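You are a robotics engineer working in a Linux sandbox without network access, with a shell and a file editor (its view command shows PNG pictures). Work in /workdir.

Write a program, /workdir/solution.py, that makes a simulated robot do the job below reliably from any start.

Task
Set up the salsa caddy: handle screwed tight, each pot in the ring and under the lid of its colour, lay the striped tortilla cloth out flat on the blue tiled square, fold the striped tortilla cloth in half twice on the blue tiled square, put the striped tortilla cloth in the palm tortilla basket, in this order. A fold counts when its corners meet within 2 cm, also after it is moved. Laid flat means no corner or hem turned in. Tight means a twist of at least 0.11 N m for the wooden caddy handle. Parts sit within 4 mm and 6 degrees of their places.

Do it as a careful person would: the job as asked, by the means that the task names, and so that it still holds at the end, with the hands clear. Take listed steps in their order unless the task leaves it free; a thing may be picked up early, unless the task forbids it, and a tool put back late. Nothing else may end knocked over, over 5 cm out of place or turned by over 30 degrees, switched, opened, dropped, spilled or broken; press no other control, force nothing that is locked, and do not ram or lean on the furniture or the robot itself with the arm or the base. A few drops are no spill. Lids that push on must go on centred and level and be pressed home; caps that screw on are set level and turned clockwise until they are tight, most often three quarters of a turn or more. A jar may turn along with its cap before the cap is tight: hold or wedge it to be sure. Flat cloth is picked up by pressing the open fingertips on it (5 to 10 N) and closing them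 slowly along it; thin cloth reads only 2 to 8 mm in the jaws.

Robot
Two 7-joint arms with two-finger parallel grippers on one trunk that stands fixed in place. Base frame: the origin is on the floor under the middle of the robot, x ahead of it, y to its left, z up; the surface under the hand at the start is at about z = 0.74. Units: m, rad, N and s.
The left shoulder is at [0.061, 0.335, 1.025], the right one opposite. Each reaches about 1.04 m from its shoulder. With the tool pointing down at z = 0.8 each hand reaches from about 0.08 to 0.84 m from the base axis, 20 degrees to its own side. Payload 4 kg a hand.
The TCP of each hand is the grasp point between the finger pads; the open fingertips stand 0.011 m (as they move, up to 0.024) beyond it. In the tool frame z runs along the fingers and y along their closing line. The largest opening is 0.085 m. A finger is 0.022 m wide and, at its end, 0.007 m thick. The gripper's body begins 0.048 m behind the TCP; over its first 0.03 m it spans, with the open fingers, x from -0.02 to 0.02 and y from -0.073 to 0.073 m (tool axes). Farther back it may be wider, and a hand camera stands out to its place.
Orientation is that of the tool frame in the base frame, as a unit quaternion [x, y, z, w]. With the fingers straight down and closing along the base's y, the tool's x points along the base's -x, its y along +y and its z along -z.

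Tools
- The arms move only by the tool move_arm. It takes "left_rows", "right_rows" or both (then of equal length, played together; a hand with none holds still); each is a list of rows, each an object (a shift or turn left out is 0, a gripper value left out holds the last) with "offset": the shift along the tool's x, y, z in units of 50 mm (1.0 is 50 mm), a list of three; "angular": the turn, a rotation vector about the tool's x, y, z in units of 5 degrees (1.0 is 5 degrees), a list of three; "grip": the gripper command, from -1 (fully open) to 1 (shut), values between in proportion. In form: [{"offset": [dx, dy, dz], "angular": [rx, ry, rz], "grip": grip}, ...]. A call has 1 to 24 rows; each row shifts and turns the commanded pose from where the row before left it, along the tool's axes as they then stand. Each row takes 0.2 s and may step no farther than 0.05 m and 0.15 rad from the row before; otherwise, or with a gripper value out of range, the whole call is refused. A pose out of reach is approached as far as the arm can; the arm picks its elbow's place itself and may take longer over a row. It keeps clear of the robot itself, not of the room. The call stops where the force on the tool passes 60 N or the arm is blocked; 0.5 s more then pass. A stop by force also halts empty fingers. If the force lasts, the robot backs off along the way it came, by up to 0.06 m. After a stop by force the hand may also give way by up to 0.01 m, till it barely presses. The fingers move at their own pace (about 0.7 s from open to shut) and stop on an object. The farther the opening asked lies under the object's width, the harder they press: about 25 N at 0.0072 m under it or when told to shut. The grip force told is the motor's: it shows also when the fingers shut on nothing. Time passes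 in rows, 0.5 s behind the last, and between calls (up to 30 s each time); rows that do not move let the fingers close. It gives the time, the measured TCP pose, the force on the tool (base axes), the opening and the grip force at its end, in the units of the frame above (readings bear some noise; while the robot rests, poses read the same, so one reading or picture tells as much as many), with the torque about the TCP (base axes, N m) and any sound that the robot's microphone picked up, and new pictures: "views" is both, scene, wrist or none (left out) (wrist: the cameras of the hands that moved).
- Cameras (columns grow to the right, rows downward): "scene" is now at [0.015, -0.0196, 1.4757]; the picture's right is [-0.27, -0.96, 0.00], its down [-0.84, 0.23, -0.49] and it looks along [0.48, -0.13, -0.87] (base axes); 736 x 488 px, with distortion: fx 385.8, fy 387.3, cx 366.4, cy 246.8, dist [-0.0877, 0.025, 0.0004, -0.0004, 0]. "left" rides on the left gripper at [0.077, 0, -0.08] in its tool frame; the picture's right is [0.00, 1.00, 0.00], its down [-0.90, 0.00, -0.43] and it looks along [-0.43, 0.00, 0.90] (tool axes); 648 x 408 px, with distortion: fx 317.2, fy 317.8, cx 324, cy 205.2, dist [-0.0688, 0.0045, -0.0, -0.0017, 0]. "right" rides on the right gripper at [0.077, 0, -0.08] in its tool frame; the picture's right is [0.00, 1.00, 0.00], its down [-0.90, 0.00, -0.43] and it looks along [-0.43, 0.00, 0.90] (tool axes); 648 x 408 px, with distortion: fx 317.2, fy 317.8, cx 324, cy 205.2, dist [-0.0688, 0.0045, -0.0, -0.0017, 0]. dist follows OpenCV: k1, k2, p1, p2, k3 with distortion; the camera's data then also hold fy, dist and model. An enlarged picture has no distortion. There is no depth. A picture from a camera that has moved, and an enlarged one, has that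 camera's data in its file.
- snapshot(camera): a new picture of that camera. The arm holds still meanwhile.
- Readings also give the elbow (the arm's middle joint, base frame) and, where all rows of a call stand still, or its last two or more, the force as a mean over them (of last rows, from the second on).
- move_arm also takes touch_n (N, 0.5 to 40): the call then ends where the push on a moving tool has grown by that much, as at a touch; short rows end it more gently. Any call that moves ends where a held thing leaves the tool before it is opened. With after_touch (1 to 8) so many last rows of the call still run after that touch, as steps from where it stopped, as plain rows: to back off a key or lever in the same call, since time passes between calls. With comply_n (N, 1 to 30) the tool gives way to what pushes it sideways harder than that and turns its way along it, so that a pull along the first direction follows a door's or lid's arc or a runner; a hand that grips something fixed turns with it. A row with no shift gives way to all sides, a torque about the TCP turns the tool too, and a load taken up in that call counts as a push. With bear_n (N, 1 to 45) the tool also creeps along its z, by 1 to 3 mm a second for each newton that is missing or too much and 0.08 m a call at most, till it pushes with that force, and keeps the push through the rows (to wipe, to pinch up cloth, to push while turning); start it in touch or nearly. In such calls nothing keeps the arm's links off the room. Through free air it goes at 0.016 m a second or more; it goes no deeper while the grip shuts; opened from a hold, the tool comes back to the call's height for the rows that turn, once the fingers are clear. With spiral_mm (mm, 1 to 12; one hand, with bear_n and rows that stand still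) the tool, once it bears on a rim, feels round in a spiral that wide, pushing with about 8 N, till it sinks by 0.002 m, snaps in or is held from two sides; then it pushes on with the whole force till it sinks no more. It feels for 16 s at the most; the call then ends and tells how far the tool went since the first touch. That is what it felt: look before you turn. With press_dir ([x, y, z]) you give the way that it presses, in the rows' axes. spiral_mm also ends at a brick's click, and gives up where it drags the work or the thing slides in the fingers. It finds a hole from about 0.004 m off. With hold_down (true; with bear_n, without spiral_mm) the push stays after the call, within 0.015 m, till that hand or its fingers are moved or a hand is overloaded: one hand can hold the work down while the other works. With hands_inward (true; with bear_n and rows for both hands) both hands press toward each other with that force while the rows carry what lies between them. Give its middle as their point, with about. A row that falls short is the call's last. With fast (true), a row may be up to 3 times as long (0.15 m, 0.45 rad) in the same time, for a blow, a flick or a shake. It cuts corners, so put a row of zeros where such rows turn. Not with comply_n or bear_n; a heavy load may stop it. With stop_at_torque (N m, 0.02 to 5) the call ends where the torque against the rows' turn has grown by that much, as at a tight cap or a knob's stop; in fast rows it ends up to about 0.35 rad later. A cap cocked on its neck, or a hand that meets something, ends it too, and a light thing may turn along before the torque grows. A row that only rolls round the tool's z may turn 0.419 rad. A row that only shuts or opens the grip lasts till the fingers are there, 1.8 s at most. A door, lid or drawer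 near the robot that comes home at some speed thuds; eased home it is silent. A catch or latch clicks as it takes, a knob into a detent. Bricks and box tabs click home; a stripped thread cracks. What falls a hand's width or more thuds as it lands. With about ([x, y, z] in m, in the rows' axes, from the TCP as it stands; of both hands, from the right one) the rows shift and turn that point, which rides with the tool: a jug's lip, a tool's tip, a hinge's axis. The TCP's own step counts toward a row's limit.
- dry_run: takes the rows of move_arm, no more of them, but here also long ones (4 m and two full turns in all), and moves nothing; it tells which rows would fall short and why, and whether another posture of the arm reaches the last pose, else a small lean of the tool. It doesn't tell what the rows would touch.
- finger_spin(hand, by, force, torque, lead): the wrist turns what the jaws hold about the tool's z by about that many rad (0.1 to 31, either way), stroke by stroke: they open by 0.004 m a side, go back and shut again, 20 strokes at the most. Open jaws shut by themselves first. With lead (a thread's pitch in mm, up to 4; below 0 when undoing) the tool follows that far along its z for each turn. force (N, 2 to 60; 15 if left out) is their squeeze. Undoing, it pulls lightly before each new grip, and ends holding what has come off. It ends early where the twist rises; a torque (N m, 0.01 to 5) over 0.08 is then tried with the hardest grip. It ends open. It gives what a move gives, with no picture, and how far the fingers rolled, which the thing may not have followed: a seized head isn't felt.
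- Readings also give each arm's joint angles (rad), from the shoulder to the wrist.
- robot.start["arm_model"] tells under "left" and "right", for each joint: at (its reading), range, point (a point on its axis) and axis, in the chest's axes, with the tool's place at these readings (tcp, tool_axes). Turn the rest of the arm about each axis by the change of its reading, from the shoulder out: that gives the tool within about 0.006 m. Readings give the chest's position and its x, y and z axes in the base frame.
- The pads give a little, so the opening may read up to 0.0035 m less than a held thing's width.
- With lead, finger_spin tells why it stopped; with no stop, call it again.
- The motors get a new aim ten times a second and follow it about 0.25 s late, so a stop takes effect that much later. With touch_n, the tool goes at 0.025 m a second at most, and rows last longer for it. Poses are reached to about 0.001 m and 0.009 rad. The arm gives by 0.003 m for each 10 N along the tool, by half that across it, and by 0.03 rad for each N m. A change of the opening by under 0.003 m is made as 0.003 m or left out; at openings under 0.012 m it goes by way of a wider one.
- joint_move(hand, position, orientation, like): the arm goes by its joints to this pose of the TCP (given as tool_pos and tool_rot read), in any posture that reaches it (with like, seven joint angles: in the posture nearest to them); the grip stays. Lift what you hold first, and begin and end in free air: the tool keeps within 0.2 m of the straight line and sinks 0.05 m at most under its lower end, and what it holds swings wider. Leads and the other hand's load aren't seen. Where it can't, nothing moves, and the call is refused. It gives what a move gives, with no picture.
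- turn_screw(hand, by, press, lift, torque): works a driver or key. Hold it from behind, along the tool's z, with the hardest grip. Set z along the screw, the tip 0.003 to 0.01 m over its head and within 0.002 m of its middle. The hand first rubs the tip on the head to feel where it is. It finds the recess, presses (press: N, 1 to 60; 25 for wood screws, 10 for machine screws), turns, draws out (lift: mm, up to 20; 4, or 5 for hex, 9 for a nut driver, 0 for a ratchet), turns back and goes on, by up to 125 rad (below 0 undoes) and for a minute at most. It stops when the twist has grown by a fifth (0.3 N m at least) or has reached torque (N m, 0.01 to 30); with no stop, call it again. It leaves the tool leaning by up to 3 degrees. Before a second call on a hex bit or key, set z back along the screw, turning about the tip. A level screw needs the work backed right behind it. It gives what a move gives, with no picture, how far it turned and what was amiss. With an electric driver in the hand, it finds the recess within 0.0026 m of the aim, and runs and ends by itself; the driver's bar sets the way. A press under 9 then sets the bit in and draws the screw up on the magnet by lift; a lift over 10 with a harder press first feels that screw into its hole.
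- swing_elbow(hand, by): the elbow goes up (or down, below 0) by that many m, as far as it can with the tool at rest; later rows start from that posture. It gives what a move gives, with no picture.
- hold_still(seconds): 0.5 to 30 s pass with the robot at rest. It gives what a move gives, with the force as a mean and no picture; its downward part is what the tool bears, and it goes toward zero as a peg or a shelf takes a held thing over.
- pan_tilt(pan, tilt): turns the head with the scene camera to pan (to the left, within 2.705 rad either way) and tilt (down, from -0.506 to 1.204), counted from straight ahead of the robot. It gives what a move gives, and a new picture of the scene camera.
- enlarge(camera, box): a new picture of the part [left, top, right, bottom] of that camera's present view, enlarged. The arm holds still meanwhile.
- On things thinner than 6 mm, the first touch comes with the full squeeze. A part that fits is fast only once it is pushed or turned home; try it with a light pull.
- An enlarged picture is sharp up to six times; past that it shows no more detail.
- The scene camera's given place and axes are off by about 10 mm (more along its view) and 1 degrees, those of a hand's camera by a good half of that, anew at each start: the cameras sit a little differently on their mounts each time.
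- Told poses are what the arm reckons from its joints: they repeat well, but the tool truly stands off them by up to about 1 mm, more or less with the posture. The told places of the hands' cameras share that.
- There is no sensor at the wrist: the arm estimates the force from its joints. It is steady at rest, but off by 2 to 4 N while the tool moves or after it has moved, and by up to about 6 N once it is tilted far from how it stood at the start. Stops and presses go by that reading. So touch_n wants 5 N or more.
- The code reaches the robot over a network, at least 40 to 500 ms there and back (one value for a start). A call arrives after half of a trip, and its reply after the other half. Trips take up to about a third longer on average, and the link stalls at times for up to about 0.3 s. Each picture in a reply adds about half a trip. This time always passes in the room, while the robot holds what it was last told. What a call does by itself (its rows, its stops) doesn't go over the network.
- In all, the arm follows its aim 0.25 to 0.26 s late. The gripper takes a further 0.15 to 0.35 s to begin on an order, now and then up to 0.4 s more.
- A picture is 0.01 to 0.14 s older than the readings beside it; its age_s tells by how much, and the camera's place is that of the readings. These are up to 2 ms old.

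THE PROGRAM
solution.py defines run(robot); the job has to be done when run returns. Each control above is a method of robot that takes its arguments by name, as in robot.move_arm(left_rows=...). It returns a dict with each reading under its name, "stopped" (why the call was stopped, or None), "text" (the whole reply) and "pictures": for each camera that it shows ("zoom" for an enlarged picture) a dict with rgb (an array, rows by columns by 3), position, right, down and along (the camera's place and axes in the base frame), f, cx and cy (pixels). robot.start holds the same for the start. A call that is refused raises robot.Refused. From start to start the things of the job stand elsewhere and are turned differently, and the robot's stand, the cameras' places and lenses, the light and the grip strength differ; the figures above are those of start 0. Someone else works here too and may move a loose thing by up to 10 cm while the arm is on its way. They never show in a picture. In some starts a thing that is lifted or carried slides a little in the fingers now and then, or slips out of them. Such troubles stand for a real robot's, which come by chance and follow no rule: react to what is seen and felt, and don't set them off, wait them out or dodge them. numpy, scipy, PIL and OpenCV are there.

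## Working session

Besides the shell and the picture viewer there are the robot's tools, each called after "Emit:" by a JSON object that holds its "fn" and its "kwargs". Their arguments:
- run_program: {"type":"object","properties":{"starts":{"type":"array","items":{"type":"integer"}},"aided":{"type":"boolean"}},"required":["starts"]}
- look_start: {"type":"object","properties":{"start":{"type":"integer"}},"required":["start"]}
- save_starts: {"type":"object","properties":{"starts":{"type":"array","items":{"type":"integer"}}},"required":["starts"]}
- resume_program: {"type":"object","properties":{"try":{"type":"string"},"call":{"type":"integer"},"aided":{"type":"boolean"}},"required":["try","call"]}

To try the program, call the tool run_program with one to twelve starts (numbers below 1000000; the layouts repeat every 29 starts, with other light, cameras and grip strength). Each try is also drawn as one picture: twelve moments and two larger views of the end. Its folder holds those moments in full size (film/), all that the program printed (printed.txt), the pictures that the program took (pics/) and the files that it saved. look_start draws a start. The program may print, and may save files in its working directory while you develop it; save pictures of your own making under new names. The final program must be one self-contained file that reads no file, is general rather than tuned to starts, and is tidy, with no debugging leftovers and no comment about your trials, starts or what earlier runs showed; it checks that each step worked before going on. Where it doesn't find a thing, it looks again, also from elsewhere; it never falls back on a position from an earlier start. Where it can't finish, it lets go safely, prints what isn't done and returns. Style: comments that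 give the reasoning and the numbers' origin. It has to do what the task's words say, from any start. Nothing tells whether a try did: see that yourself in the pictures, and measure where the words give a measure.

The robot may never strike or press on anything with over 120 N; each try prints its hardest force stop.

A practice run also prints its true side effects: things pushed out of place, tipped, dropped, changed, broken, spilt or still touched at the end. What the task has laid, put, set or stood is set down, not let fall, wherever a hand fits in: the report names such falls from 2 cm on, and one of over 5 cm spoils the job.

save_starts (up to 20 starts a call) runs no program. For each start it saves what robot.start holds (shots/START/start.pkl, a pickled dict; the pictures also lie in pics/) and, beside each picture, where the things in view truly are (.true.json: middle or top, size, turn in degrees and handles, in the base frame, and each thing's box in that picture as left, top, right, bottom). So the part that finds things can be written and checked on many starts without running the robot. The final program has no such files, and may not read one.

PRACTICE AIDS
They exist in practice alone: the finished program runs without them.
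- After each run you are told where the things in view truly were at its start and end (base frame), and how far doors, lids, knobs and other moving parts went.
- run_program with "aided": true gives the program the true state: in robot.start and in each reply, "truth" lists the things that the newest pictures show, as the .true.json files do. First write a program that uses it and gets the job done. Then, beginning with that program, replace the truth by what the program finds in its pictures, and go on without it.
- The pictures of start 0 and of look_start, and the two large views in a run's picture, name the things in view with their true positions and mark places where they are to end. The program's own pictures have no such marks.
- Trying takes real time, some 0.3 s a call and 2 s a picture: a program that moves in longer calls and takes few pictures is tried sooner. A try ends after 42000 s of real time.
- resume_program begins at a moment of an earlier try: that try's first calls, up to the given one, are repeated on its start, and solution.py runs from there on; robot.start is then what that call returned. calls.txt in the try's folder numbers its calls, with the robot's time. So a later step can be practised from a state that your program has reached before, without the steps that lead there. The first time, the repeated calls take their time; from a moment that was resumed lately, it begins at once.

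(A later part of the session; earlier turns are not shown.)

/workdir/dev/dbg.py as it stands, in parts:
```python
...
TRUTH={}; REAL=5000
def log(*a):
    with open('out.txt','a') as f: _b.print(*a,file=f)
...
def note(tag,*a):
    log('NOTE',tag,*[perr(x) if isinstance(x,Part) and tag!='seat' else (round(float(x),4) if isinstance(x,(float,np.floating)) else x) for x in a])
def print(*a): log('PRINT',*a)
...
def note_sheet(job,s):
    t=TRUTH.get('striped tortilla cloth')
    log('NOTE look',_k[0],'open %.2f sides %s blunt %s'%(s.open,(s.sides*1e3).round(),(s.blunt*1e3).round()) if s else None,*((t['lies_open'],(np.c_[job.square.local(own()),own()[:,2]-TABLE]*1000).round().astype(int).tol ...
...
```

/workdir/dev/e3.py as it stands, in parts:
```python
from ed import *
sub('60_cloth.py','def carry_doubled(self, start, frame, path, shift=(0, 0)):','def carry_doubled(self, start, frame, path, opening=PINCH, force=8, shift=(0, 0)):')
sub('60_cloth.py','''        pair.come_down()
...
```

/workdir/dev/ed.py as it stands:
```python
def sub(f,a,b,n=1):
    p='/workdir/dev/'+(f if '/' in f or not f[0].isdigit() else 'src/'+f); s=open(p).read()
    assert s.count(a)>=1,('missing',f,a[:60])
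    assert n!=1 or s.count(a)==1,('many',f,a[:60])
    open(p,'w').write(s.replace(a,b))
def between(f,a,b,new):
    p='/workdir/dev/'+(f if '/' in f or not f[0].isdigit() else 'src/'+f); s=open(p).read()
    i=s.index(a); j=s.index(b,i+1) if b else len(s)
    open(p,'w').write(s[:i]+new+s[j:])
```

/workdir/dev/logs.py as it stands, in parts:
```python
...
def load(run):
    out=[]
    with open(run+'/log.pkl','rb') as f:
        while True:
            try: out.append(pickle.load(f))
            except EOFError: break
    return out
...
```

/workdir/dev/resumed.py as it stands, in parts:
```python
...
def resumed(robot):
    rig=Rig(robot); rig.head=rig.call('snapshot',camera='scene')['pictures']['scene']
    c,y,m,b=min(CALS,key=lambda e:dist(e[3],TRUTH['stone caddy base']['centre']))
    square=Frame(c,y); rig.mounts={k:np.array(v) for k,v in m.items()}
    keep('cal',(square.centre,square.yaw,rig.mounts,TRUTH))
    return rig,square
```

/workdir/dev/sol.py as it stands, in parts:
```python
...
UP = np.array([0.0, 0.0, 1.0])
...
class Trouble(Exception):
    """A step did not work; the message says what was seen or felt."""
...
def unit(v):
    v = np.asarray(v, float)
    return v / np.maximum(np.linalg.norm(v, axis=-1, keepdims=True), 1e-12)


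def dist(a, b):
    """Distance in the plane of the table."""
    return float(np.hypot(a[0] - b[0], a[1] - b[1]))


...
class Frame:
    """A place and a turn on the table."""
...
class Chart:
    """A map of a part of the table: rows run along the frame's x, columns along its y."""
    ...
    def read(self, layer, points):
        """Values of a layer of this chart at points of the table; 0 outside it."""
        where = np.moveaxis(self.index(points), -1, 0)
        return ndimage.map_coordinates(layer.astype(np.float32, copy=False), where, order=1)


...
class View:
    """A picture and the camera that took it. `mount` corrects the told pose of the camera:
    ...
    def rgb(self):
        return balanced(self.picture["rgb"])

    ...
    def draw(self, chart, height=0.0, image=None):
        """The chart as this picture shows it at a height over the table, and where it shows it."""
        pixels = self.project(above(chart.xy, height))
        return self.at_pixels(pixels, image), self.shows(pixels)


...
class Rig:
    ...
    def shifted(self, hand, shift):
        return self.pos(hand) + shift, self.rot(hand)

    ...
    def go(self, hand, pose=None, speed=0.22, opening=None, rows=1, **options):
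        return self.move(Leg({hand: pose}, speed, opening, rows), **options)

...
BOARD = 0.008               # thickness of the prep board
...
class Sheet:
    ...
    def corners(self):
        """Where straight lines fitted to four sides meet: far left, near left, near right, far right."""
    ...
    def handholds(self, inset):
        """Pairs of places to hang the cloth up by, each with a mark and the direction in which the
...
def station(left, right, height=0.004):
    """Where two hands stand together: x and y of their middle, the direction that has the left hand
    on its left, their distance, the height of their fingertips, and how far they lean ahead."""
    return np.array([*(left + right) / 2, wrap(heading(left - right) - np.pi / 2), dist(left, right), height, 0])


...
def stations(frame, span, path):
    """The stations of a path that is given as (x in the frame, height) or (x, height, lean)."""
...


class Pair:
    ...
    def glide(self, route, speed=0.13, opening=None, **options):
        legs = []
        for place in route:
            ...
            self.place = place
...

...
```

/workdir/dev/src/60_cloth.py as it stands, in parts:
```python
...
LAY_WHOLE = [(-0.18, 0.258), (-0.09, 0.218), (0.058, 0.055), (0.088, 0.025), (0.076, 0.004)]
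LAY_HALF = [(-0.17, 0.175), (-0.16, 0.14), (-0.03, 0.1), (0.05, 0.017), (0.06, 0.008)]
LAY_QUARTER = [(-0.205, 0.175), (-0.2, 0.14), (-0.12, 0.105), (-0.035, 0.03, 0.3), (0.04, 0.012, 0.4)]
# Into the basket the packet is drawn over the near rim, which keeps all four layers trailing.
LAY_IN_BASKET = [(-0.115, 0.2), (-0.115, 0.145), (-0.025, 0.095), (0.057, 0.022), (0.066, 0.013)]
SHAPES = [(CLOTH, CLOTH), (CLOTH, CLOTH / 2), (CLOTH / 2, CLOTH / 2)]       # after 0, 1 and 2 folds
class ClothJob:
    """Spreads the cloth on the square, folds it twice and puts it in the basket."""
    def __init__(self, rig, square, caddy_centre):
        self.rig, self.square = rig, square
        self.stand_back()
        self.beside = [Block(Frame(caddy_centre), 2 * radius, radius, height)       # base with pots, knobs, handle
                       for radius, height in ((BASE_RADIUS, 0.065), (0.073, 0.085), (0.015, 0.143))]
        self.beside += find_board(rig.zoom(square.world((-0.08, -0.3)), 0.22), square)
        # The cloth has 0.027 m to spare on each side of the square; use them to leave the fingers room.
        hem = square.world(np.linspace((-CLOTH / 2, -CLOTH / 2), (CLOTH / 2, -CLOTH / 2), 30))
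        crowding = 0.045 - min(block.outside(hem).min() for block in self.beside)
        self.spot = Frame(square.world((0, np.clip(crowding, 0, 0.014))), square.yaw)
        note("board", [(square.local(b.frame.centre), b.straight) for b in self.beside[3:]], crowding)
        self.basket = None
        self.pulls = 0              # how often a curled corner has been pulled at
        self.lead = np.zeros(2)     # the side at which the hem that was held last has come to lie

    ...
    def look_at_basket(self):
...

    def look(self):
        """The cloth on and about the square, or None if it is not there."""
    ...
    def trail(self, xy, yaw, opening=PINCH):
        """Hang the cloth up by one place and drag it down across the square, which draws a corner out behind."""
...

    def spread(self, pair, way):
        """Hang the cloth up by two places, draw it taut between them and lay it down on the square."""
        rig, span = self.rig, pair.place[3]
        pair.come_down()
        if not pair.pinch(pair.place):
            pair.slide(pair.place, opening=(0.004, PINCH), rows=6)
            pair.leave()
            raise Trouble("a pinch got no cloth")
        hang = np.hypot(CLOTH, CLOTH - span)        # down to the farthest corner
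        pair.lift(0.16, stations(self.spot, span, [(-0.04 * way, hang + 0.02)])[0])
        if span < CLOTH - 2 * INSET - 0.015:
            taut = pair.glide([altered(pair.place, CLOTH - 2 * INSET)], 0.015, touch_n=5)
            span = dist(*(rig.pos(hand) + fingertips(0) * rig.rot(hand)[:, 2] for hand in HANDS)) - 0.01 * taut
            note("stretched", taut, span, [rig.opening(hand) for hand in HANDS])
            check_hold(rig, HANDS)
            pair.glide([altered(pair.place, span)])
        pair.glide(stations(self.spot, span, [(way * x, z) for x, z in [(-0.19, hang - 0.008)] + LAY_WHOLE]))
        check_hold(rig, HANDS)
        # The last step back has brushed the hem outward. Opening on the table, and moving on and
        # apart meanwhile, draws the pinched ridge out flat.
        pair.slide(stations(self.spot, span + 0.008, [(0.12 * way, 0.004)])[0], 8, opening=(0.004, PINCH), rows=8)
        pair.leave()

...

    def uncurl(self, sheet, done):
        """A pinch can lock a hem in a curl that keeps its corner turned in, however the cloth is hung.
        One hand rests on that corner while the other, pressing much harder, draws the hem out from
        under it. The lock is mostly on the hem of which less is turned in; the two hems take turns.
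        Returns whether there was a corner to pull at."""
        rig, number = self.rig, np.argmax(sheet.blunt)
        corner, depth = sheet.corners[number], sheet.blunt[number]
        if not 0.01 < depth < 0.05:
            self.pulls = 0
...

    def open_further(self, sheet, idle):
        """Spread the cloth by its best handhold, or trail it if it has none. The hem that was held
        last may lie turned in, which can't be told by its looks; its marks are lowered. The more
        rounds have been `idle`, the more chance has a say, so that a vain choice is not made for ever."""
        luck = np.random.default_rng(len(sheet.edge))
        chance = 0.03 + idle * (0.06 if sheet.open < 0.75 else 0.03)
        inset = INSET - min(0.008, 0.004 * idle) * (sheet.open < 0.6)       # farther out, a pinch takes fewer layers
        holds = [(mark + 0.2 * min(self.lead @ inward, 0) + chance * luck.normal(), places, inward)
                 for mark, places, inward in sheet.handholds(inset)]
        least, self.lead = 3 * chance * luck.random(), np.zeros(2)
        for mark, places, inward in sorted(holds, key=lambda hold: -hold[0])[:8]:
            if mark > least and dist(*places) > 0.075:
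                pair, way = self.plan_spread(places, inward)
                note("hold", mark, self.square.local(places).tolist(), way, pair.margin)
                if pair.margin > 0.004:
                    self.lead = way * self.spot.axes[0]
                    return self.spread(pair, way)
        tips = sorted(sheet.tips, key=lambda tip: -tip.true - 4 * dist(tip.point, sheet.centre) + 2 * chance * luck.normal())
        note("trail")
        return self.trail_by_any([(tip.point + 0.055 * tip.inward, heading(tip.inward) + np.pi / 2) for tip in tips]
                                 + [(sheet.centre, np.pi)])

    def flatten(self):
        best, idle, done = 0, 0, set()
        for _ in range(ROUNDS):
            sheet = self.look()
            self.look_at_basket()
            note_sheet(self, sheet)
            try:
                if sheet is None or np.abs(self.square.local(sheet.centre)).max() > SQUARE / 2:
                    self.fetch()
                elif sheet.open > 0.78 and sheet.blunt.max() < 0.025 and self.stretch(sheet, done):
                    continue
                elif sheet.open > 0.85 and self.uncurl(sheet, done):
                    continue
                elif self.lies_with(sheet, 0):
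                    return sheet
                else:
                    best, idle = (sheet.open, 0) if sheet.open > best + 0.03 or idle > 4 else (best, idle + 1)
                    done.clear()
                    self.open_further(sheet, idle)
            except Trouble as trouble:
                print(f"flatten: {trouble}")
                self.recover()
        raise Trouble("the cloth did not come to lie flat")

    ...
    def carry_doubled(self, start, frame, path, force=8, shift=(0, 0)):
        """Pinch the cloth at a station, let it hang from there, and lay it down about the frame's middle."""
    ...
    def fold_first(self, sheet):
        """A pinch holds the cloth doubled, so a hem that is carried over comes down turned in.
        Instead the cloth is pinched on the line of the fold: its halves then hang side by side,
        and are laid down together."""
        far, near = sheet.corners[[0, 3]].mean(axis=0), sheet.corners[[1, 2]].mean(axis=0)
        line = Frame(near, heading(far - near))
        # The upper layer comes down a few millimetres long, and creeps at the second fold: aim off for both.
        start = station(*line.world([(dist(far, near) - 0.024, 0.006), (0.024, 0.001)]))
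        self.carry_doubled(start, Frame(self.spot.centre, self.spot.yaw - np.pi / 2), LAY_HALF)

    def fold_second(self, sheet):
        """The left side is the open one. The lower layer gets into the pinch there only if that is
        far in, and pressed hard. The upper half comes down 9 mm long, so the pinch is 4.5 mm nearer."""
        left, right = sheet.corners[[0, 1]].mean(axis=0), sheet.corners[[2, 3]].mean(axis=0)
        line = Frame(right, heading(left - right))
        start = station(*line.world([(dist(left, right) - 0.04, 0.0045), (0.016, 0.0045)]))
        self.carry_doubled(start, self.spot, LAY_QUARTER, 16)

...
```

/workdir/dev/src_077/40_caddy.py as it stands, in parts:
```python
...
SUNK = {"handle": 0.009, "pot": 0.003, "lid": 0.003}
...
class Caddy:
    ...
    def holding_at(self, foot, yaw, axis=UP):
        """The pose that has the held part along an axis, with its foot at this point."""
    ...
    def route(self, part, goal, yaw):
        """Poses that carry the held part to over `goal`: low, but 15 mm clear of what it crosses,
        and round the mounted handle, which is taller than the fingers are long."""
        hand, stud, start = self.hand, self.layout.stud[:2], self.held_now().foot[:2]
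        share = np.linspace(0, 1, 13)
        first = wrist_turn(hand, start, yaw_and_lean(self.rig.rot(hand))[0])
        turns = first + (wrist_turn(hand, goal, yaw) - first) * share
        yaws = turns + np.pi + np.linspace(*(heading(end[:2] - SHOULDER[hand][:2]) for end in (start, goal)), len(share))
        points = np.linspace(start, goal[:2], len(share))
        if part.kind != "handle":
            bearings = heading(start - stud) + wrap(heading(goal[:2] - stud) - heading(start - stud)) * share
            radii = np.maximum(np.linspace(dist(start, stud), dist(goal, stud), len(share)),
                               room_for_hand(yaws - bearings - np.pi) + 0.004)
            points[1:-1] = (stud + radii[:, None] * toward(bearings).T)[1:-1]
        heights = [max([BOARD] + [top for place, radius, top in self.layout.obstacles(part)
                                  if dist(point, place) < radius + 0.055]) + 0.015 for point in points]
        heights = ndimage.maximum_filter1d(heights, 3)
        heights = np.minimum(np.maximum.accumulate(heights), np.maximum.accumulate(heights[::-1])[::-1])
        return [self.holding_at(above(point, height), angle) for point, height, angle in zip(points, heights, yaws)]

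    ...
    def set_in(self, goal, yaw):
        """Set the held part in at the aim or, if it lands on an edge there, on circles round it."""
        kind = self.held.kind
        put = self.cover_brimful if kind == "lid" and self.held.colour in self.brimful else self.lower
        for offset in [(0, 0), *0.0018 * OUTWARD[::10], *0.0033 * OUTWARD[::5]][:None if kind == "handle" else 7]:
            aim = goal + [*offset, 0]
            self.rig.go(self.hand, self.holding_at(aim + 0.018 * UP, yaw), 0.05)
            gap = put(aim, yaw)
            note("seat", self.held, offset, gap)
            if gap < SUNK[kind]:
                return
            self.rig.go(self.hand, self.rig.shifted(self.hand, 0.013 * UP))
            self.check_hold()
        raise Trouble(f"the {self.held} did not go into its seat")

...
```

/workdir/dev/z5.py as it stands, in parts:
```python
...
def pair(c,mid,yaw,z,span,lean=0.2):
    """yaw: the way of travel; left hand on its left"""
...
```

View /workdir/view/a.png

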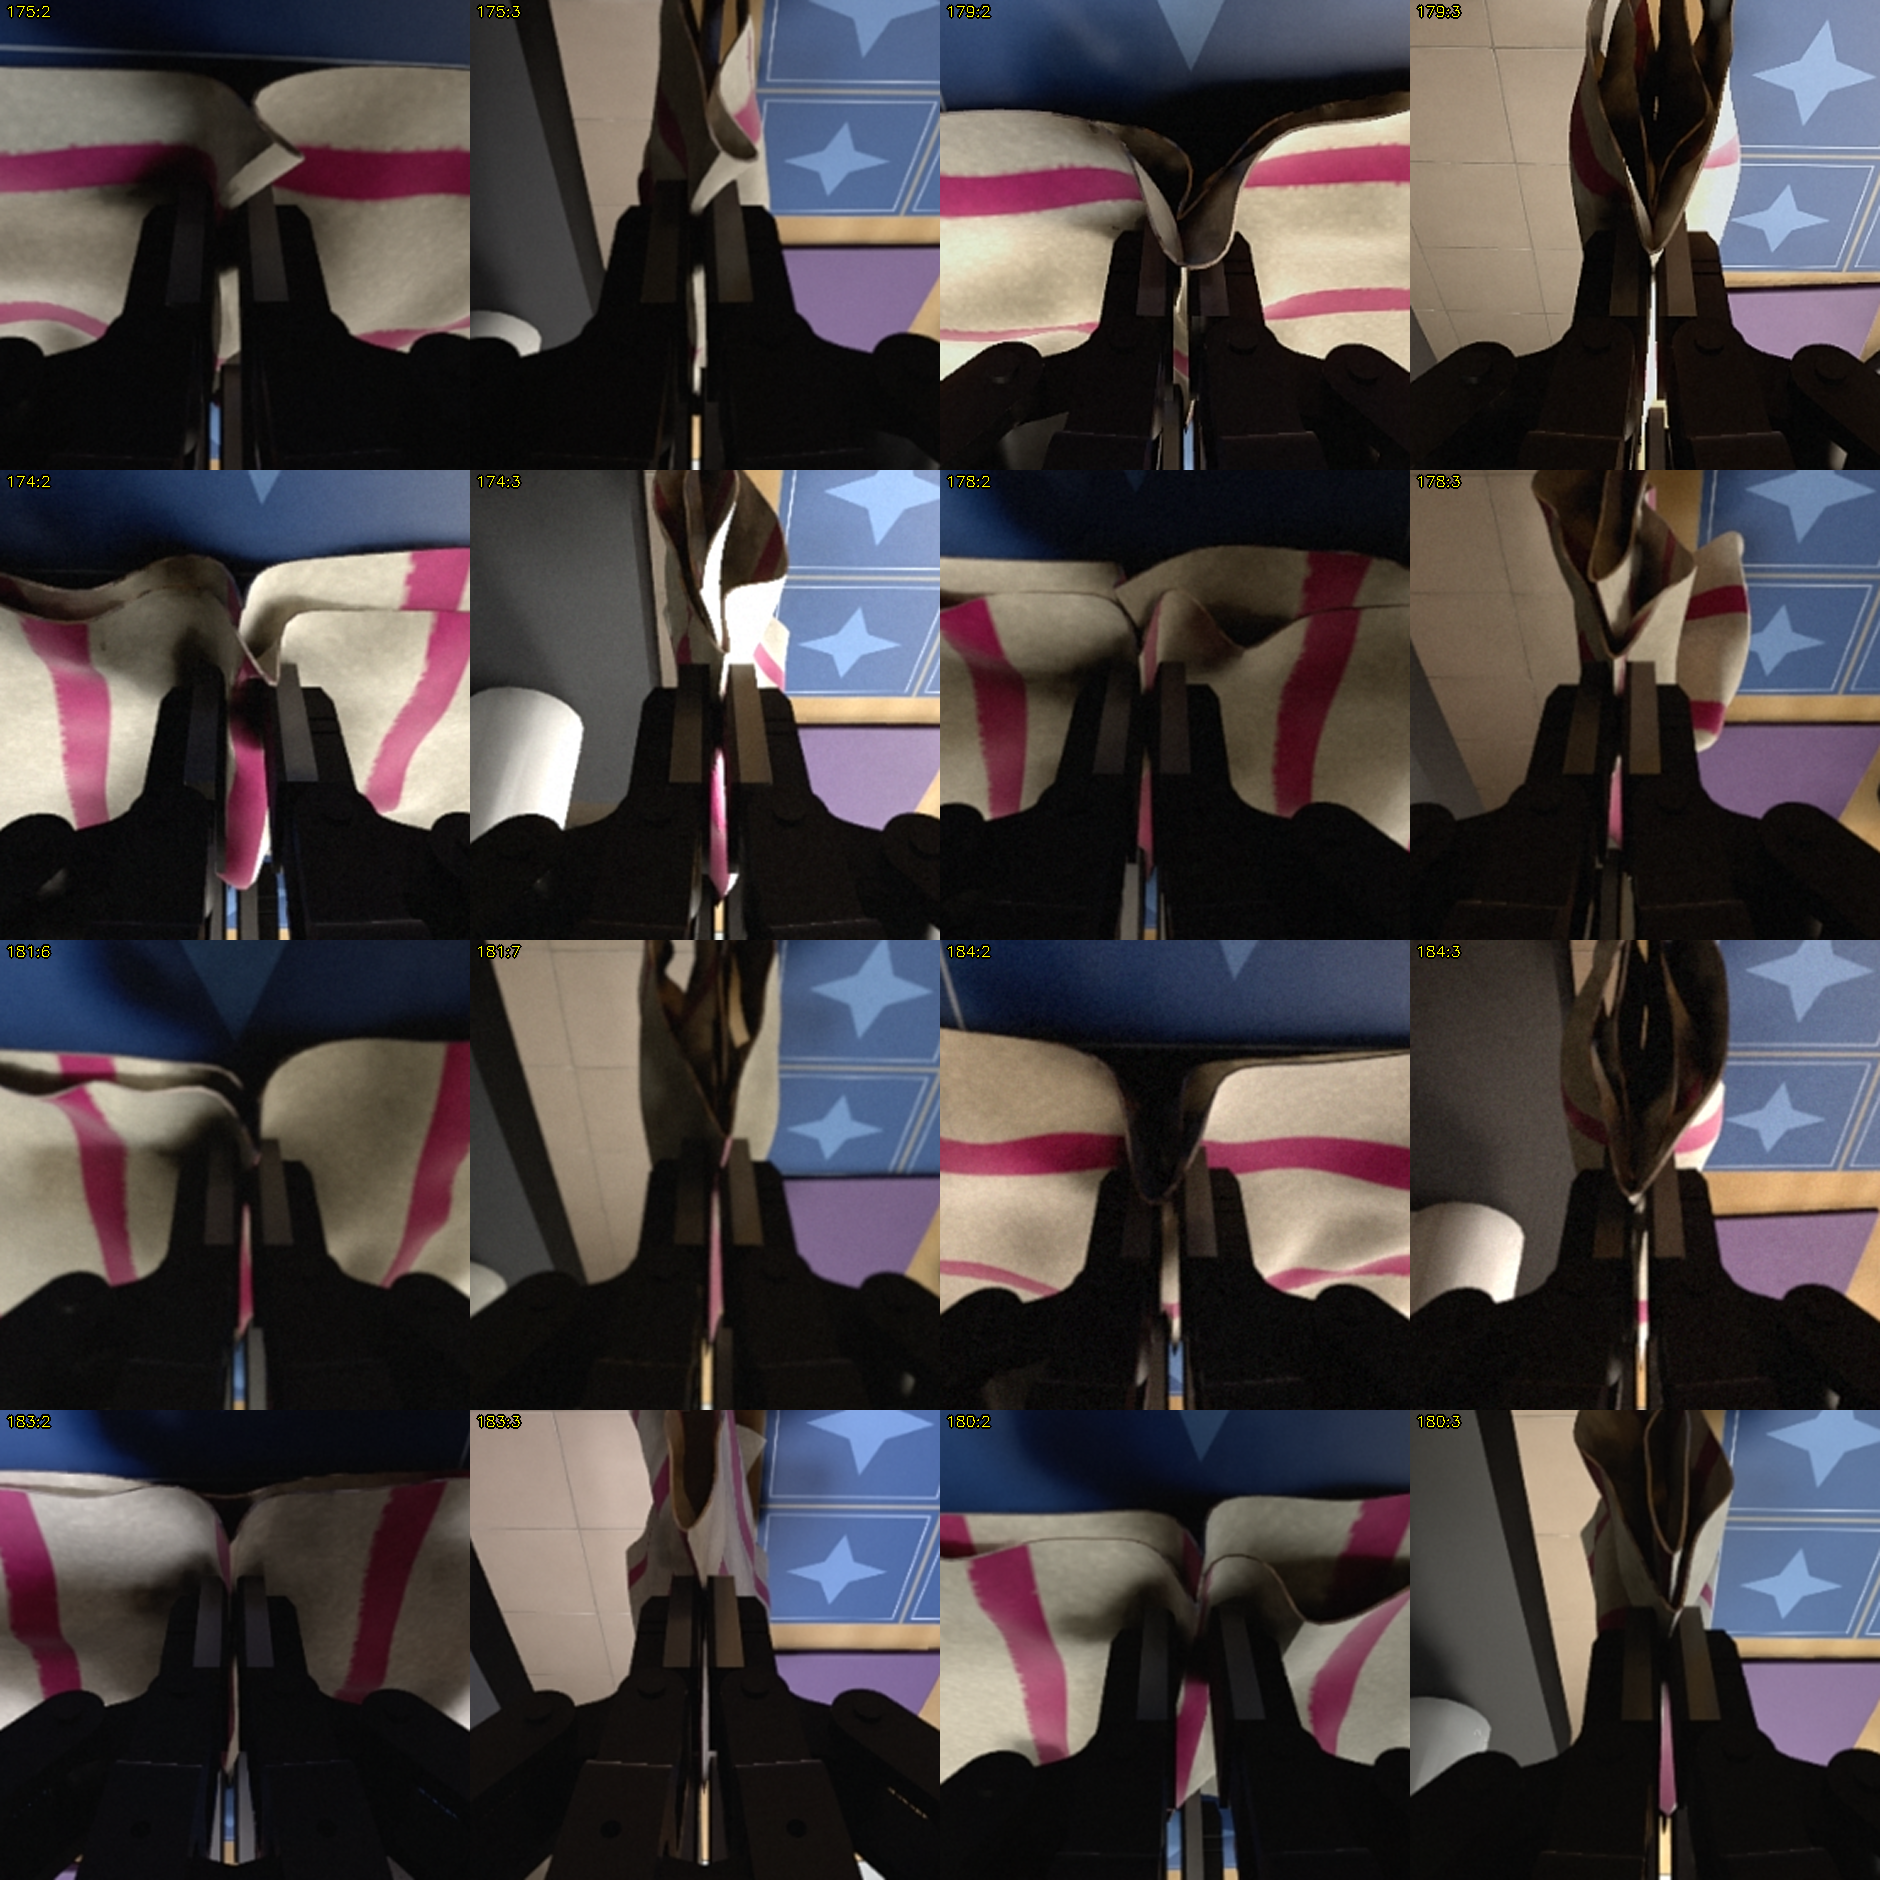

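```bash
cd /workdir/dev; cat w6.py w7.py; cat > fl.py <<'E'
import sys,glob,re,numpy as np
for r in sys.argv[1:]:
  for run in sorted(glob.glob('/workdir/runs/'+r)):
    out=[]
    for l in open(run+'/out.txt'):
        if l.startswith('NOTE act') and out: out.append(l.split()[2][0])
        if l.startswith('NOTE hold') and out: out.append('H')
        m=re.match(r'NOTE look (\d+) open ([\d.]+) sides \[(.*?)\] blunt \[(.*?)\] [\d.]+ (\[\[.*\]\])',l)
        if m and float(m.group(2))>.85:
            b=np.array(m.group(4).split(),float); c=np.array(eval(m.group(5)))
            o=[np.argmax(c[:,:2]@d) for d in ((1,1),(-1,1),(-1,-1),(1,-1))]
            out.append('%s['%m.group(1)+' '.join('%s%d:%dz%d'%('ABCD'[o[i]],i,b[i],c[o[i],2]) for i in range(4) if b[i]>=10)+']')
    print(run.split('/')[-1][4+5:],' '.join(out))
E
python3 fl.py '079*' '073*' '072*'; ls ../shots | head -40 | tr '\n' ' '; cat src/10_camera.py | head -70
```

```text
def state(c,tag):
    o=own(); log('ST',tag,(np.linalg.norm(o-np.roll(o,-1,0),axis=1)*1e3).round(),(np.c_[c.square.local(o),o[:,2]-TABLE]*1000).round().astype(int).tolist())
def closeup(rig,p,h,yaw):
    with contextlib.suppress(FellShort): rig.go(h,within_reach(h,above(p-.09*toward(yaw),.16),pointing_down(yaw),CAMERA_AT),opening=OPEN)
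    v=rig.snap(h); q=v.project(above(p,.004)[None])[0]
    rig.call('enlarge',camera=h,box=[int(q[0]-55),int(q[1]-50),int(q[0]+55),int(q[1]+50)])
def closeups(c,ids):
    for i in ids:
        p=own()[i,:2]; h='left' if p[1]>c.square.centre[1] else 'right'
        for yaw in (np.pi-1.1,np.pi+1.1): closeup(c.rig,p,h,yaw)
        c.stand_back()
def run(robot):
    rig,sq=resumed(robot)
    try:
        c=ClothJob(rig,sq,np.array(TRUTH['stone caddy base']['centre'][:2]))
        s=c.look(); c.look_at_basket(); note_sheet(c,s); closeups(c,(1,3))
        C=s.corners; a,b=C[3],C[0]; u=unit(b-a); inward=toward(heading(u)+np.pi/2)
        pair,way=c.plan_spread([a+.035*u+.031*inward,b-.06*u+.031*inward],inward)
        way=-way; span=pair.place[3]
        pair.come_down(); pair.pinch(pair.place)
        hang=np.hypot(CLOTH,CLOTH-span)
        pair.lift(0.16,stations(c.spot,span,[(-0.04*way,hang+0.02)])[0])
        pair.glide(stations(c.spot,span,[(way*x,z) for x,z in [(-0.19,hang-0.008)]+LAY_WHOLE[:3]+[(.1,.03)]]))
        pair.let_go(PINCH)
        s=c.look(); note_sheet(c,s); closeups(c,(1,3))
    except Exception: log(_tb.format_exc())
def state(c,tag):
    o=own(); log('ST',tag,(np.linalg.norm(o-np.roll(o,-1,0),axis=1)*1e3).round(),(np.c_[c.square.local(o),o[:,2]-TABLE]*1000).round().astype(int).tolist())
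def closeup(rig,p,h,yaw):
    with contextlib.suppress(FellShort): rig.go(h,within_reach(h,above(p-.09*toward(yaw),.16),pointing_down(yaw),CAMERA_AT),opening=OPEN)
    v=rig.snap(h); q=v.project(above(p,.004)[None])[0]
    rig.call('enlarge',camera=h,box=[int(q[0]-55),int(q[1]-50),int(q[0]+55),int(q[1]+50)])
def closeups(c,ids):
    for i in ids:
        p=own()[i,:2]; h='left' if p[1]>c.square.centre[1] else 'right'
        for yaw in (np.pi-1.1,np.pi+1.1): closeup(c.rig,p,h,yaw)
        c.stand_back()
def run(robot):
    rig,sq=resumed(robot)
    try:
        c=ClothJob(rig,sq,np.array(TRUTH['stone caddy base']['centre'][:2]))
        s=c.look(); c.look_at_basket(); note_sheet(c,s)
        C=s.corners; a,b=C[3],C[0]; u=unit(b-a); inward=toward(heading(u)+np.pi/2)
        pair,way=c.plan_spread([a+.035*u+.031*inward,b-.06*u+.031*inward],inward)
        way=-way; span=pair.place[3]
        pair.come_down(); pair.pinch(pair.place)
        hang=np.hypot(CLOTH,CLOTH-span)
        pair.lift(0.16,stations(c.spot,span,[(-0.04*way,hang+0.02)])[0])
        pair.glide(stations(c.spot,span,[(way*x,z) for x,z in [(-0.19,hang-0.008)]+LAY_WHOLE[:3]+[(.1,.03)]]))
        pair.let_go(PINCH)
        s=c.look(); note_sheet(c,s); test(c,s)
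    except Exception: log(_tb.format_exc())

def mv(rig,*legs,**k):
    for _ in range(3):
        try: return rig.move(*legs,**k)
        except Slipped: pass
def test(c,s):
    rig=c.rig; h='right'
    corner=s.corners[3]; e=unit(s.corners[0]-corner); f=unit(s.corners[2]-corner); u=unit(e+f)
    def pic(): rig.call('enlarge',camera=h,box=[224,100,424,300])
    def pose(d,z): return {h:tips_at(h,corner+d*u,z,heading(u))}
    def up(tag):
        mv(rig,Leg({h:rig.shifted(h,.035*UP)},.08),Leg(pose(.035,.035)),Leg({h:None},rows=2)); state(c,tag); pic()
    b0=own()[1,:2]
    mv(rig,Leg(pose(.045,.17),opening=.005))
    mv(rig,Leg(pose(.04,.03),.15),Leg(pose(.04,.008),.08),Leg(pose(.002,.007),.04),Leg({h:None},rows=2)); state(c,'swept'); pic()
    press(rig,[h],10); state(c,'pressed'); pic(); up('ironed')
    corner=corner+own()[1,:2]-b0
    yaw=min((heading(u)+np.pi/2,heading(u)-np.pi/2),key=lambda a:abs(wrist_turn(h,corner,a)))
    def at(z,lean,opening,along=.038):
        return {h:tips_at(h,corner+(along-opening/2*np.cos(lean))*u,z+opening/2*np.sin(lean),yaw,lean*np.cross(UP,np.append(u,0)))}
    mv(rig,Leg(at(.035,.2,.004)),Leg(at(.004,.2,.004),.08)); press(rig,[h],6); state(c,'down'); pic()
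    z=.004+rig.pos(h)[2]-at(.004,.2,.004)[h][0][2]
    mv(rig,Leg(at(z,.12,.032),opening=(.004,.032),rows=8),Leg({h:None},rows=2),bear_n=6); state(c,'opened'); pic()
    mv(rig,Leg(at(z,0,.032),rows=3),bear_n=10); press(rig,[h],14); state(c,'level'); pic()
    mv(rig,Leg({h:None},opening=(.032,.045),rows=5),Leg({h:None},rows=2),bear_n=14); state(c,'spread'); pic(); up('done')
    s=c.look(); note_sheet(c,s)
174 5[C1:15z15 B2:18z13] S 6[B2:13z14] S 7[] H S H 10[] S 11[] S 12[] H H H H H E
175 5[] S 6[] S 7[] S 8[] H 9[A2:10z6] S 10[] S 11[] H H H H H S 20[D2:13z11 C3:15z1] S 21[D2:19z10] S 22[D2:15z10 C3:22z1] U E
176 8[B1:11z10 D3:32z1] U 9[B1:12z10 D3:32z1] U 10[D3:27z1] H 11[B1:12z12 D3:35z1] U 12[B1:12z12 D3:34z1] U H S S H 17[D1:35z1 B3:24z1] U S 19[A0:10z1 D1:27z1 B3:28z13] U U 20[D1:30z1 B3:10z12] U 21[D1:26z1 B3:12z12] H H E
177 
178 6[] S 7[] S 8[] H H H H H 15[] S 16[] H H H H H E
179 7[] H 8[] H H H H 15[B2:37z1 C3:10z1] U H H S 19[] S 20[] S 21[] E
180 4[] S 5[] H H H H H S 14[] S 15[] S 16[] H H H H E
181 4[A0:10z1] S 5[] S 6[] S 7[] H H H S 13[] S 14[] H 17[] E
182 7[B2:22z1] S 8[B2:14z1] S 9[B2:13z1] U 10[C1:10z5 B2:13z1] S 11[B2:11z1] S 12[B2:10z1] S 13[B2:13z1] U 14[B2:14z1] S S S 15[B2:16z1] H 16[B1:13z1] S 17[B1:11z1] S 18[B1:11z1] U 19[B1:10z1] S S S 20[B1:13z1] U 21[B1:11z1] S 22[B1:11z1] S E
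183 9[] S 10[] H H H H H 18[B3:17z6] S S 19[] S 20[] H 21[] S 22[] E
184 9[] S S 10[] H H H H S S 18[B2:10z10] S 19[] S H 20[] S 21[] E
185 6[B1:30z1] U H 8[D0:19z1 B2:22z1] S 9[D0:17z1] S 10[D0:14z1 B2:12z1] S 11[D0:14z1 B2:11z1] S 12[D0:14z1 B2:11z1] U 13[D0:15z1 B2:10z1] S 14[D0:10z0 B2:12z1] S 15[B2:13z1] S 16[B2:16z1] U 17[B2:15z1] S S S 18[B2:15z1] S U 19[B2:12z1] S 20[] S 21[] S 22[B2:10z1] H E
130 4[] S 5[]
132 4[] S 5[] S 6[]
133 
140 5[B3:14z1] S 6[] S 7[] H 8[]
159 
161 5[C2:12z16] S 6[]
162 
169 8[] S 9[B1:11z1] S 10[]
116 4[] S S 5[] S 6[] S 7[] H 8[] H 9[] S H 10[B2:12z1] S 11[B2:19z1] S S 12[B2:18z1] U 13[C1:11z11 B2:30z1] U
117 9[B1:22z24] S H 11[D2:16z6] S 12[D2:15z6] S 13[] S
118 
119 
120 4[D0:10z2 B2:15z17] S H 6[B1:14z9 A2:16z1 D3:14z3] S H H 9[D1:26z1] U 10[A0:16z1 D1:25z2] U H H 13[D1:28z1] U
121 
122 3[C2:11z1] S S 4[C2:12z1] U H 6[A3:12z1] S 7[] S S 8[] H 9[] S 10[] S H 11[] S 12[] S H 13[] S
123 3[B2:12z1] S 4[] S 5[] S 6[] F
124 5[D1:11z2 C2:13z1] S 6[D1:10z1] S 7[] F
125 5[] F
126 3[D3:13z1] S S 4[D3:12z1] S 5[] S 6[D3:10z1] H 7[] S S 8[] S S 9[] H 10[D3:15z2] S S U U 11[C0:12z2] S S 12[] H 13[] S S
127 
0 1 10 11 12 13 14 15 16 17 18 19 2 20 21 22 23 24 25 26 27 28 29 3 30 31 32 33 34 35 36 37 38 39 4 43 45 46 47 5 # ---------------------------------------------------------------- cameras

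# What the open fingers hide of a hand camera's picture (left half, pixels; the right half
# mirrors it), with room for the camera sitting 6 mm off its place.
FINGER_OUTLINE = np.array([[0, 328], [70, 322], [155, 238], [222, 238], [236, 320], [208, 408], [0, 408]])
WOOD = np.array([1.0, 0.8, 0.56], np.float32)   # the table's colour, as measured; white is then about 1.2


def balanced(rgb):
    """The picture with its exposure and colour cast taken out: the bare table is the grey card."""
    pixels = rgb[::3, ::3].reshape(-1, 3).astype(np.float32)
    red, green, blue = pixels.T
    wood = (red > 1.08 * green) & (red < 1.6 * green) & (green > 1.15 * blue) & (green < 1.9 * blue) & (green > 70)
    gain = WOOD / np.median(pixels[wood], axis=0) if wood.mean() > 0.02 else 0.6 / pixels.mean()
    return rgb * np.float32(gain)


class View:
    """A picture and the camera that took it. `mount` corrects the told pose of the camera:
    a shift and a rotation vector, both in the camera's own axes."""

    def __init__(self, picture, camera, mount=np.zeros(6)):
        self.picture, self.camera = picture, camera
        u, _, vt = np.linalg.svd(np.array([picture["right"], picture["down"], picture["along"]]).T)
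        self.pos = np.asarray(picture["position"]) + u @ vt @ mount[:3]
        self.rot = u @ vt @ turned(mount[3:6])
        self.focal = np.array([picture["f"], picture.get("fy", picture["f"])])
        self.middle = np.array([picture["cx"], picture["cy"]]) - 0.5    # from pixel edges to centres
        self.lens = np.asarray(picture.get("dist", np.zeros(5)), float)

    def rgb(self):
        return balanced(self.picture["rgb"])

    def free(self):
        """1 where the picture is clear of its border and of the hand's own fingers."""
        free = np.zeros(self.rgb.shape[:2], np.float32)
        free[2:-2, 2:-2] = 1
        if self.camera != "scene":
            mirrored = FINGER_OUTLINE * [-1, 1] + [free.shape[1], 0]
            cv2.fillPoly(free, [FINGER_OUTLINE, mirrored], 0)
        return free

    def project(self, points):
        local = (np.asarray(points) - self.pos) @ self.rot
        depth = np.maximum(local[..., 2], 1e-3)
        x, y = local[..., 0] / depth, local[..., 1] / depth
        k1, k2, p1, p2, k3 = self.lens
        r2 = np.minimum(x * x + y * y, 3.0)     # the polynomial is void outside the picture
        radial = 1 + r2 * (k1 + r2 * (k2 + r2 * k3))
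        bent = (x * radial + 2 * p1 * x * y + p2 * (r2 + 2 * x * x),
                y * radial + 2 * p2 * x * y + p1 * (r2 + 2 * y * y))
        return np.stack(bent, axis=-1) * self.focal + self.middle

    def at_pixels(self, pixels, image=None):
        """Bilinear samples of the picture (or of a layer made from it); 0 outside it."""
        image = self.rgb if image is None else image
        grid = np.clip(pixels, -9, 9999).astype(np.float32).reshape(len(pixels), -1, 2)
        return cv2.remap(image, grid, None, cv2.INTER_LINEAR).reshape(pixels.shape[:-1] + image.shape[2:])

    def shows(self, pixels):
        return self.at_pixels(pixels, self.free) > 0.99

    def draw(self, chart, height=0.0, image=None):
        """The chart as this picture shows it at a height over the table, and where it shows it."""
        pixels = self.project(above(chart.xy, height))
        return self.at_pixels(pixels, image), self.shows(pixels)
```

```bash
cd /workdir/dev; cat > t_edge.py <<'E'
import sys,glob,re,pickle,numpy as np,cv2
src=''.join(open(f).read() for f in sorted(glob.glob('/workdir/dev/src/*.py')))
exec(src); note=lambda *a:None
seen=set(); tiles=[]
for run in sorted(glob.glob('/workdir/runs/0[4-7]*'))[::-1]:
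    s=int(run.split('start')[-1]); fs=sorted(glob.glob(run+'/look*.pkl'))
    if s%29 in seen or not fs: continue
    try: c0,y0,m0,T=pickle.load(open(run+'/cal.pkl','rb'))
    except Exception: continue
    tag,pic,t=pickle.load(open(fs[0],'rb'))
    if tag: continue
    seen.add(s%29); sq=Frame(c0,y0); v=View(pic,'scene',m0['scene'])
    out=[]
    for yr in ((-.12,-.06),(.06,.12)):
        ch=Chart(sq,(-.3,-.182),yr,.001); rgb,ok=v.draw(ch)
        w=np.median(rgb[...,0]-rgb[...,2],axis=1); g=ndimage.gaussian_filter1d(w,2,order=1); out.append(round(-300+np.argmax(g)))
    print(s%29,np.round(c0,3),round(y0,3),out,end=' | ')
    ch=Chart(sq,(-.3,-.16),(-.15,.15),.001); tiles.append((v.draw(ch)[0]*170).clip(0,255).astype(np.uint8)[::-1,::-1,::-1])
while len(tiles)%4: tiles.append(tiles[0]*0)
cv2.imwrite('/workdir/view/a.png',np.vstack([np.hstack(tiles[i:i+4]) for i in range(0,len(tiles),4)]))
E
python3 t_edge.py; echo; grep -h "^PRINT" ../runs/0{66,72,73,79}*/out.txt | cut -c1-110 | sed 's/[0-9]\+/N/g' | sort | uniq -c | sort -rn
```

```text
11 [0.565 0.03 ] -0.0 [-216, -216] | 10 [ 0.415 -0.07 ] 0.001 [-215, -215] | 9 [0.566 0.03 ] -0.001 [-227, -216] | 8 [0.464 0.03 ] 0.001 [-215, -215] | 7 [0.515 0.03 ] -0.001 [-216, -215] | 6 [ 0.465 -0.02 ] 0.0 [-216, -216] | 5 [ 0.615 -0.019] -0.0 [-237, -237] | 4 [0.565 0.03 ] -0.001 [-227, -227] | 2 [0.565 0.031] 0.002 [-215, -215] | 1 [0.465 0.03 ] -0.0 [-215, -215] | 0 [ 0.415 -0.119] 0.001 [-215, -215] | 16 [0.465 0.08 ] -0.001 [-215, -216] | 14 [0.415 0.03 ] 0.001 [-215, -215] | 24 [0.465 0.031] 0.002 [-223, -223] | 17 [ 0.415 -0.121] -0.002 [-217, -216] | 3 [ 0.515 -0.02 ] -0.002 [-216, -215] | 12 [ 0.414 -0.069] 0.0 [-216, -216] | 23 [0.465 0.03 ] -0.001 [-223, -223] | 21 [ 0.415 -0.12 ] 0.0 [-216, -216] | 19 [0.415 0.03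 ] 0.001 [-215, -214] | 13 [ 0.415 -0.069] 0.002 [-216, -215] | 18 [ 0.515 -0.07 ] 0.001 [-216, -216] | 
     18 PRINT do: the corners do not meet after fold N
     11 PRINT flatten: a pinch got no cloth
      7 PRINT flatten: a pose was out of reach
      4 PRINT mount_handle: the handle was not seen standing
      4 PRINT flatten: the pinch got no cloth
      4 PRINT flatten: stopped in row N (left hand): the arm was blocked (arm near the other arm); the commanded pose
      3 PRINT place: the white lid did not go into its seat
      2 PRINT place: stopped in row N (right hand): the held thing left the tool; the commanded pose is now the measur
      2 PRINT flatten: the cloth slipped out of the fingers
      2 PRINT flatten: stopped in row N (right hand): the arm was blocked; the commanded pose is now the measured one
      1 PRINT place: the white pot is not seen in its place
      1 PRINT place: the white lid is no longer where it was seen
      1 PRINT place: the red lid is no longer where it was seen
      1 PRINT place: the red lid did not go into its seat
      1 PRINT place: the green lid is not seen in its place
      1 PRINT flatten: stopped in row N (left hand): the arm was blocked (hand on something outside); the commanded p
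      1 PRINT do: the cloth is not seen folded in the basket
      1 PRINT Not done: handle, red pot, green pot, white pot, red lid, green lid, white lid, cloth
```

View /workdir/view/a.png

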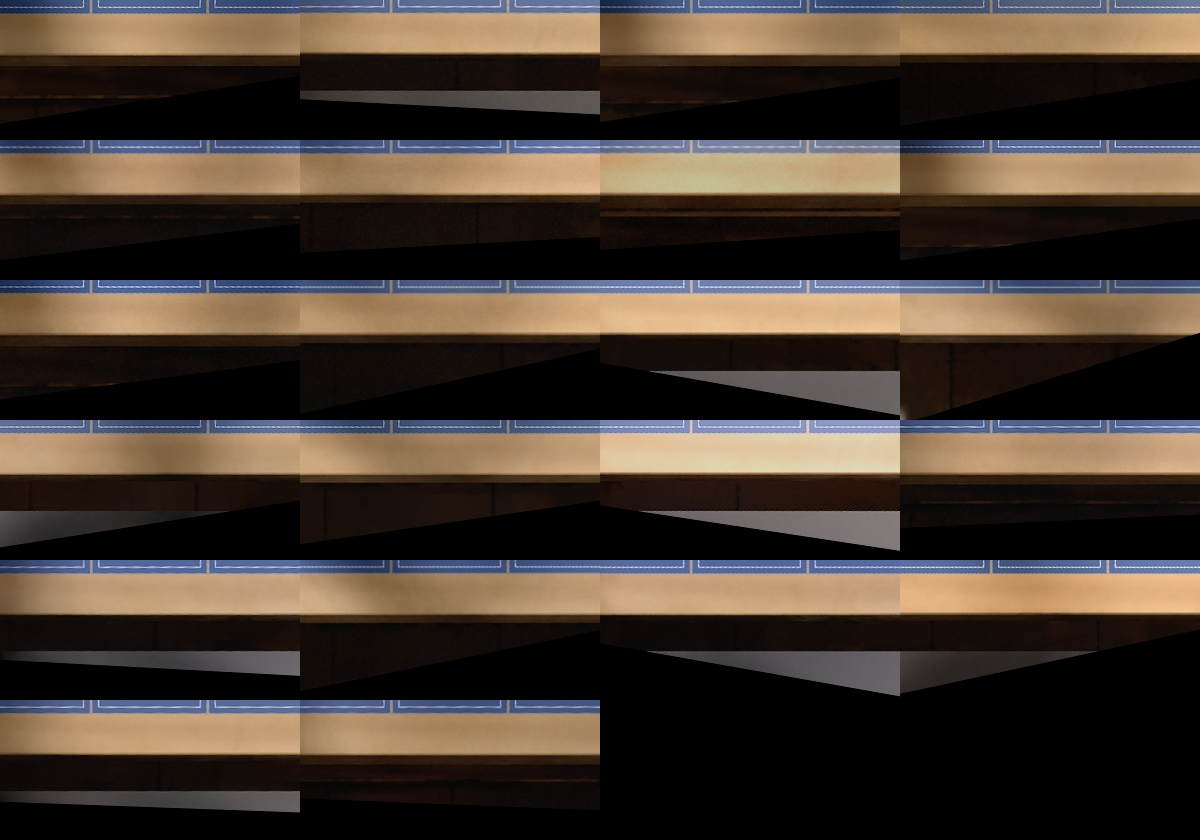

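```bash
cd /workdir/dev; cp -r src src_083; cat > e1.py <<'E'
from ed import *
f='60_cloth.py'
between(f,'LAY_QUARTER =','LAY_IN_BASKET','''# A loose layer or a curled corner that lands on the slippery tiles tucks under all the same. Drawn
# up over the table's front edge, 0.215 m from the square's middle, or the basket's rim, it must trail.
WHOLE_OVER_EDGE = [(-0.255, 0.29, 0.3), (-0.255, 0.19, 0.3), (-0.09, 0.13), (0.05, 0.04)] + LAY_WHOLE[-2:]
LAY_QUARTER = [(-0.245, 0.175, 0.4), (-0.245, 0.06, 0.4), (-0.19, 0.025, 0.4), (0.04, 0.012, 0.4)]
''')
sub(f,"        self.pulls = 0              # how often a curled corner has been pulled at\n","")
between(f,'    def uncurl(','    def open_further','')
sub(f,'''                elif sheet.open > 0.85 and self.uncurl(sheet, done):
                    continue
''','')
sub(f,'def spread(self, pair, way):','def spread(self, pair, way, over_edge):')
sub(f,'''        pair.glide(stations(self.spot, span, [(way * x, z) for x, z in [(-0.19, hang - 0.008)] + LAY_WHOLE]))
''','''        path = [(way * x, z) for x, z in [(-0.19, hang - 0.008)] + LAY_WHOLE]
        pair.glide(stations(self.spot, span, WHOLE_OVER_EDGE if over_edge else path))
''')
between(f,'        holds = [(mark + 0.2','        least,','''        nearly = sheet.open > 0.8       # then it is to go over the edge, which it can't by its near hem
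        holds = [(mark + 0.2 * min(self.lead @ inward, 0) - 0.25 * nearly * max(self.spot.axes[0] @ inward, 0)
                  + chance * luck.normal(), places, inward) for mark, places, inward in sheet.handholds(inset)]
''')
sub(f,'return self.spread(pair, way)','return self.spread(pair, way, nearly and way > 0)')
between(f,'        line = Frame(near, heading','        self.carry_doubled(start, Frame(self.spot','''        start = station(far + 0.026 * unit(near - far), near + 0.026 * unit(far - near))
''')
between(f,'        """The left side is the open one.','        self.carry_doubled(start, self.spot','''        """The left side is the open one. The lower layer gets into the pinch there only if that is
        far in, and pressed hard."""
        left, right = sheet.corners[[0, 1]].mean(axis=0), sheet.corners[[2, 3]].mean(axis=0)
        start = station(left + 0.036 * unit(right - left), right + 0.016 * unit(left - right))
''')
f='40_caddy.py'
sub(f,'''                                  if dist(point, place) < radius + 0.055]) + 0.015 for point in points]
''','''                                  if dist(point, place) < radius + 0.055]) + clear for point in points]
''')
sub(f,'''        heights = [max([BOARD]''','''        clear = 0.03 if part.kind == "handle" else 0.015        # the handle's head may slide 0.02 m in the jaws
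        heights = [max([BOARD]''')
sub(f,'low, but 15 mm clear of','low, but clear of')
between(f,'            self.rig.go(self.hand, self.holding_at(aim + 0.018','            self.rig.go(self.hand, self.rig.shifted(self.hand, 0.013','''            if self.rig.go(self.hand, self.holding_at(aim + 0.018 * UP, yaw), 0.025, touch_n=8):
                raise Trouble(f"the {self.held} touched too early")
            gap = put(aim, yaw)
            note("seat", self.held, offset, gap)
            if gap < SUNK[kind]:
                return
            if gap > 0.017:     # no edge is that high
                raise Trouble(f"the {self.held} touched too early")
''')
E
python3 e1.py; cat > w8.py <<'E'
class Enough(Exception): pass
_lk=ClothJob.look; LIMIT=4
def _dlk(self):
    if _k[0]>=LIMIT: raise Enough()
    return _lk(self)
ClothJob.look=_dlk
def run(robot):
    rig,sq=resumed(robot)
    try:
        c=ClothJob(rig,sq,np.array(TRUTH['stone caddy base']['centre'][:2]))
        s=c.look(); c.look_at_basket(); note_sheet(c,s)
        c.open_further(s,0)
        c.flatten()
    except Exception: log(_tb.format_exc())
E
head -c 300 resumed.py; cat build.py; python3 build.py dbg.py resumed.py w8.py
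```

```text
CALS=[([0.5645322836027286, 0.030113280383812314], -0.00031149707469772933, {'scene': [0.007206135364078987, -0.004660569531931907, 0.003995550884865817, 0.0077062562382097756, -0.014336049418326087, -0.022155246074199546, -6.964687629779536e-05, 6.236668817296536e-05, 3.923789652691446e-06], 'left'import glob,sys
def source(extra=()):
    return ''.join(open(f).read() for f in sorted(glob.glob('/workdir/dev/src/*.py'))).rstrip('\n')+'\n'+''.join('\n'+open(f).read() for f in extra)
if __name__=='__main__':
    open('/workdir/dev/sol.py','w').write(source())
    open('/workdir/solution.py','w').write(source(sys.argv[1:]))
    compile(open('/workdir/solution.py').read(),'solution.py','exec')
```

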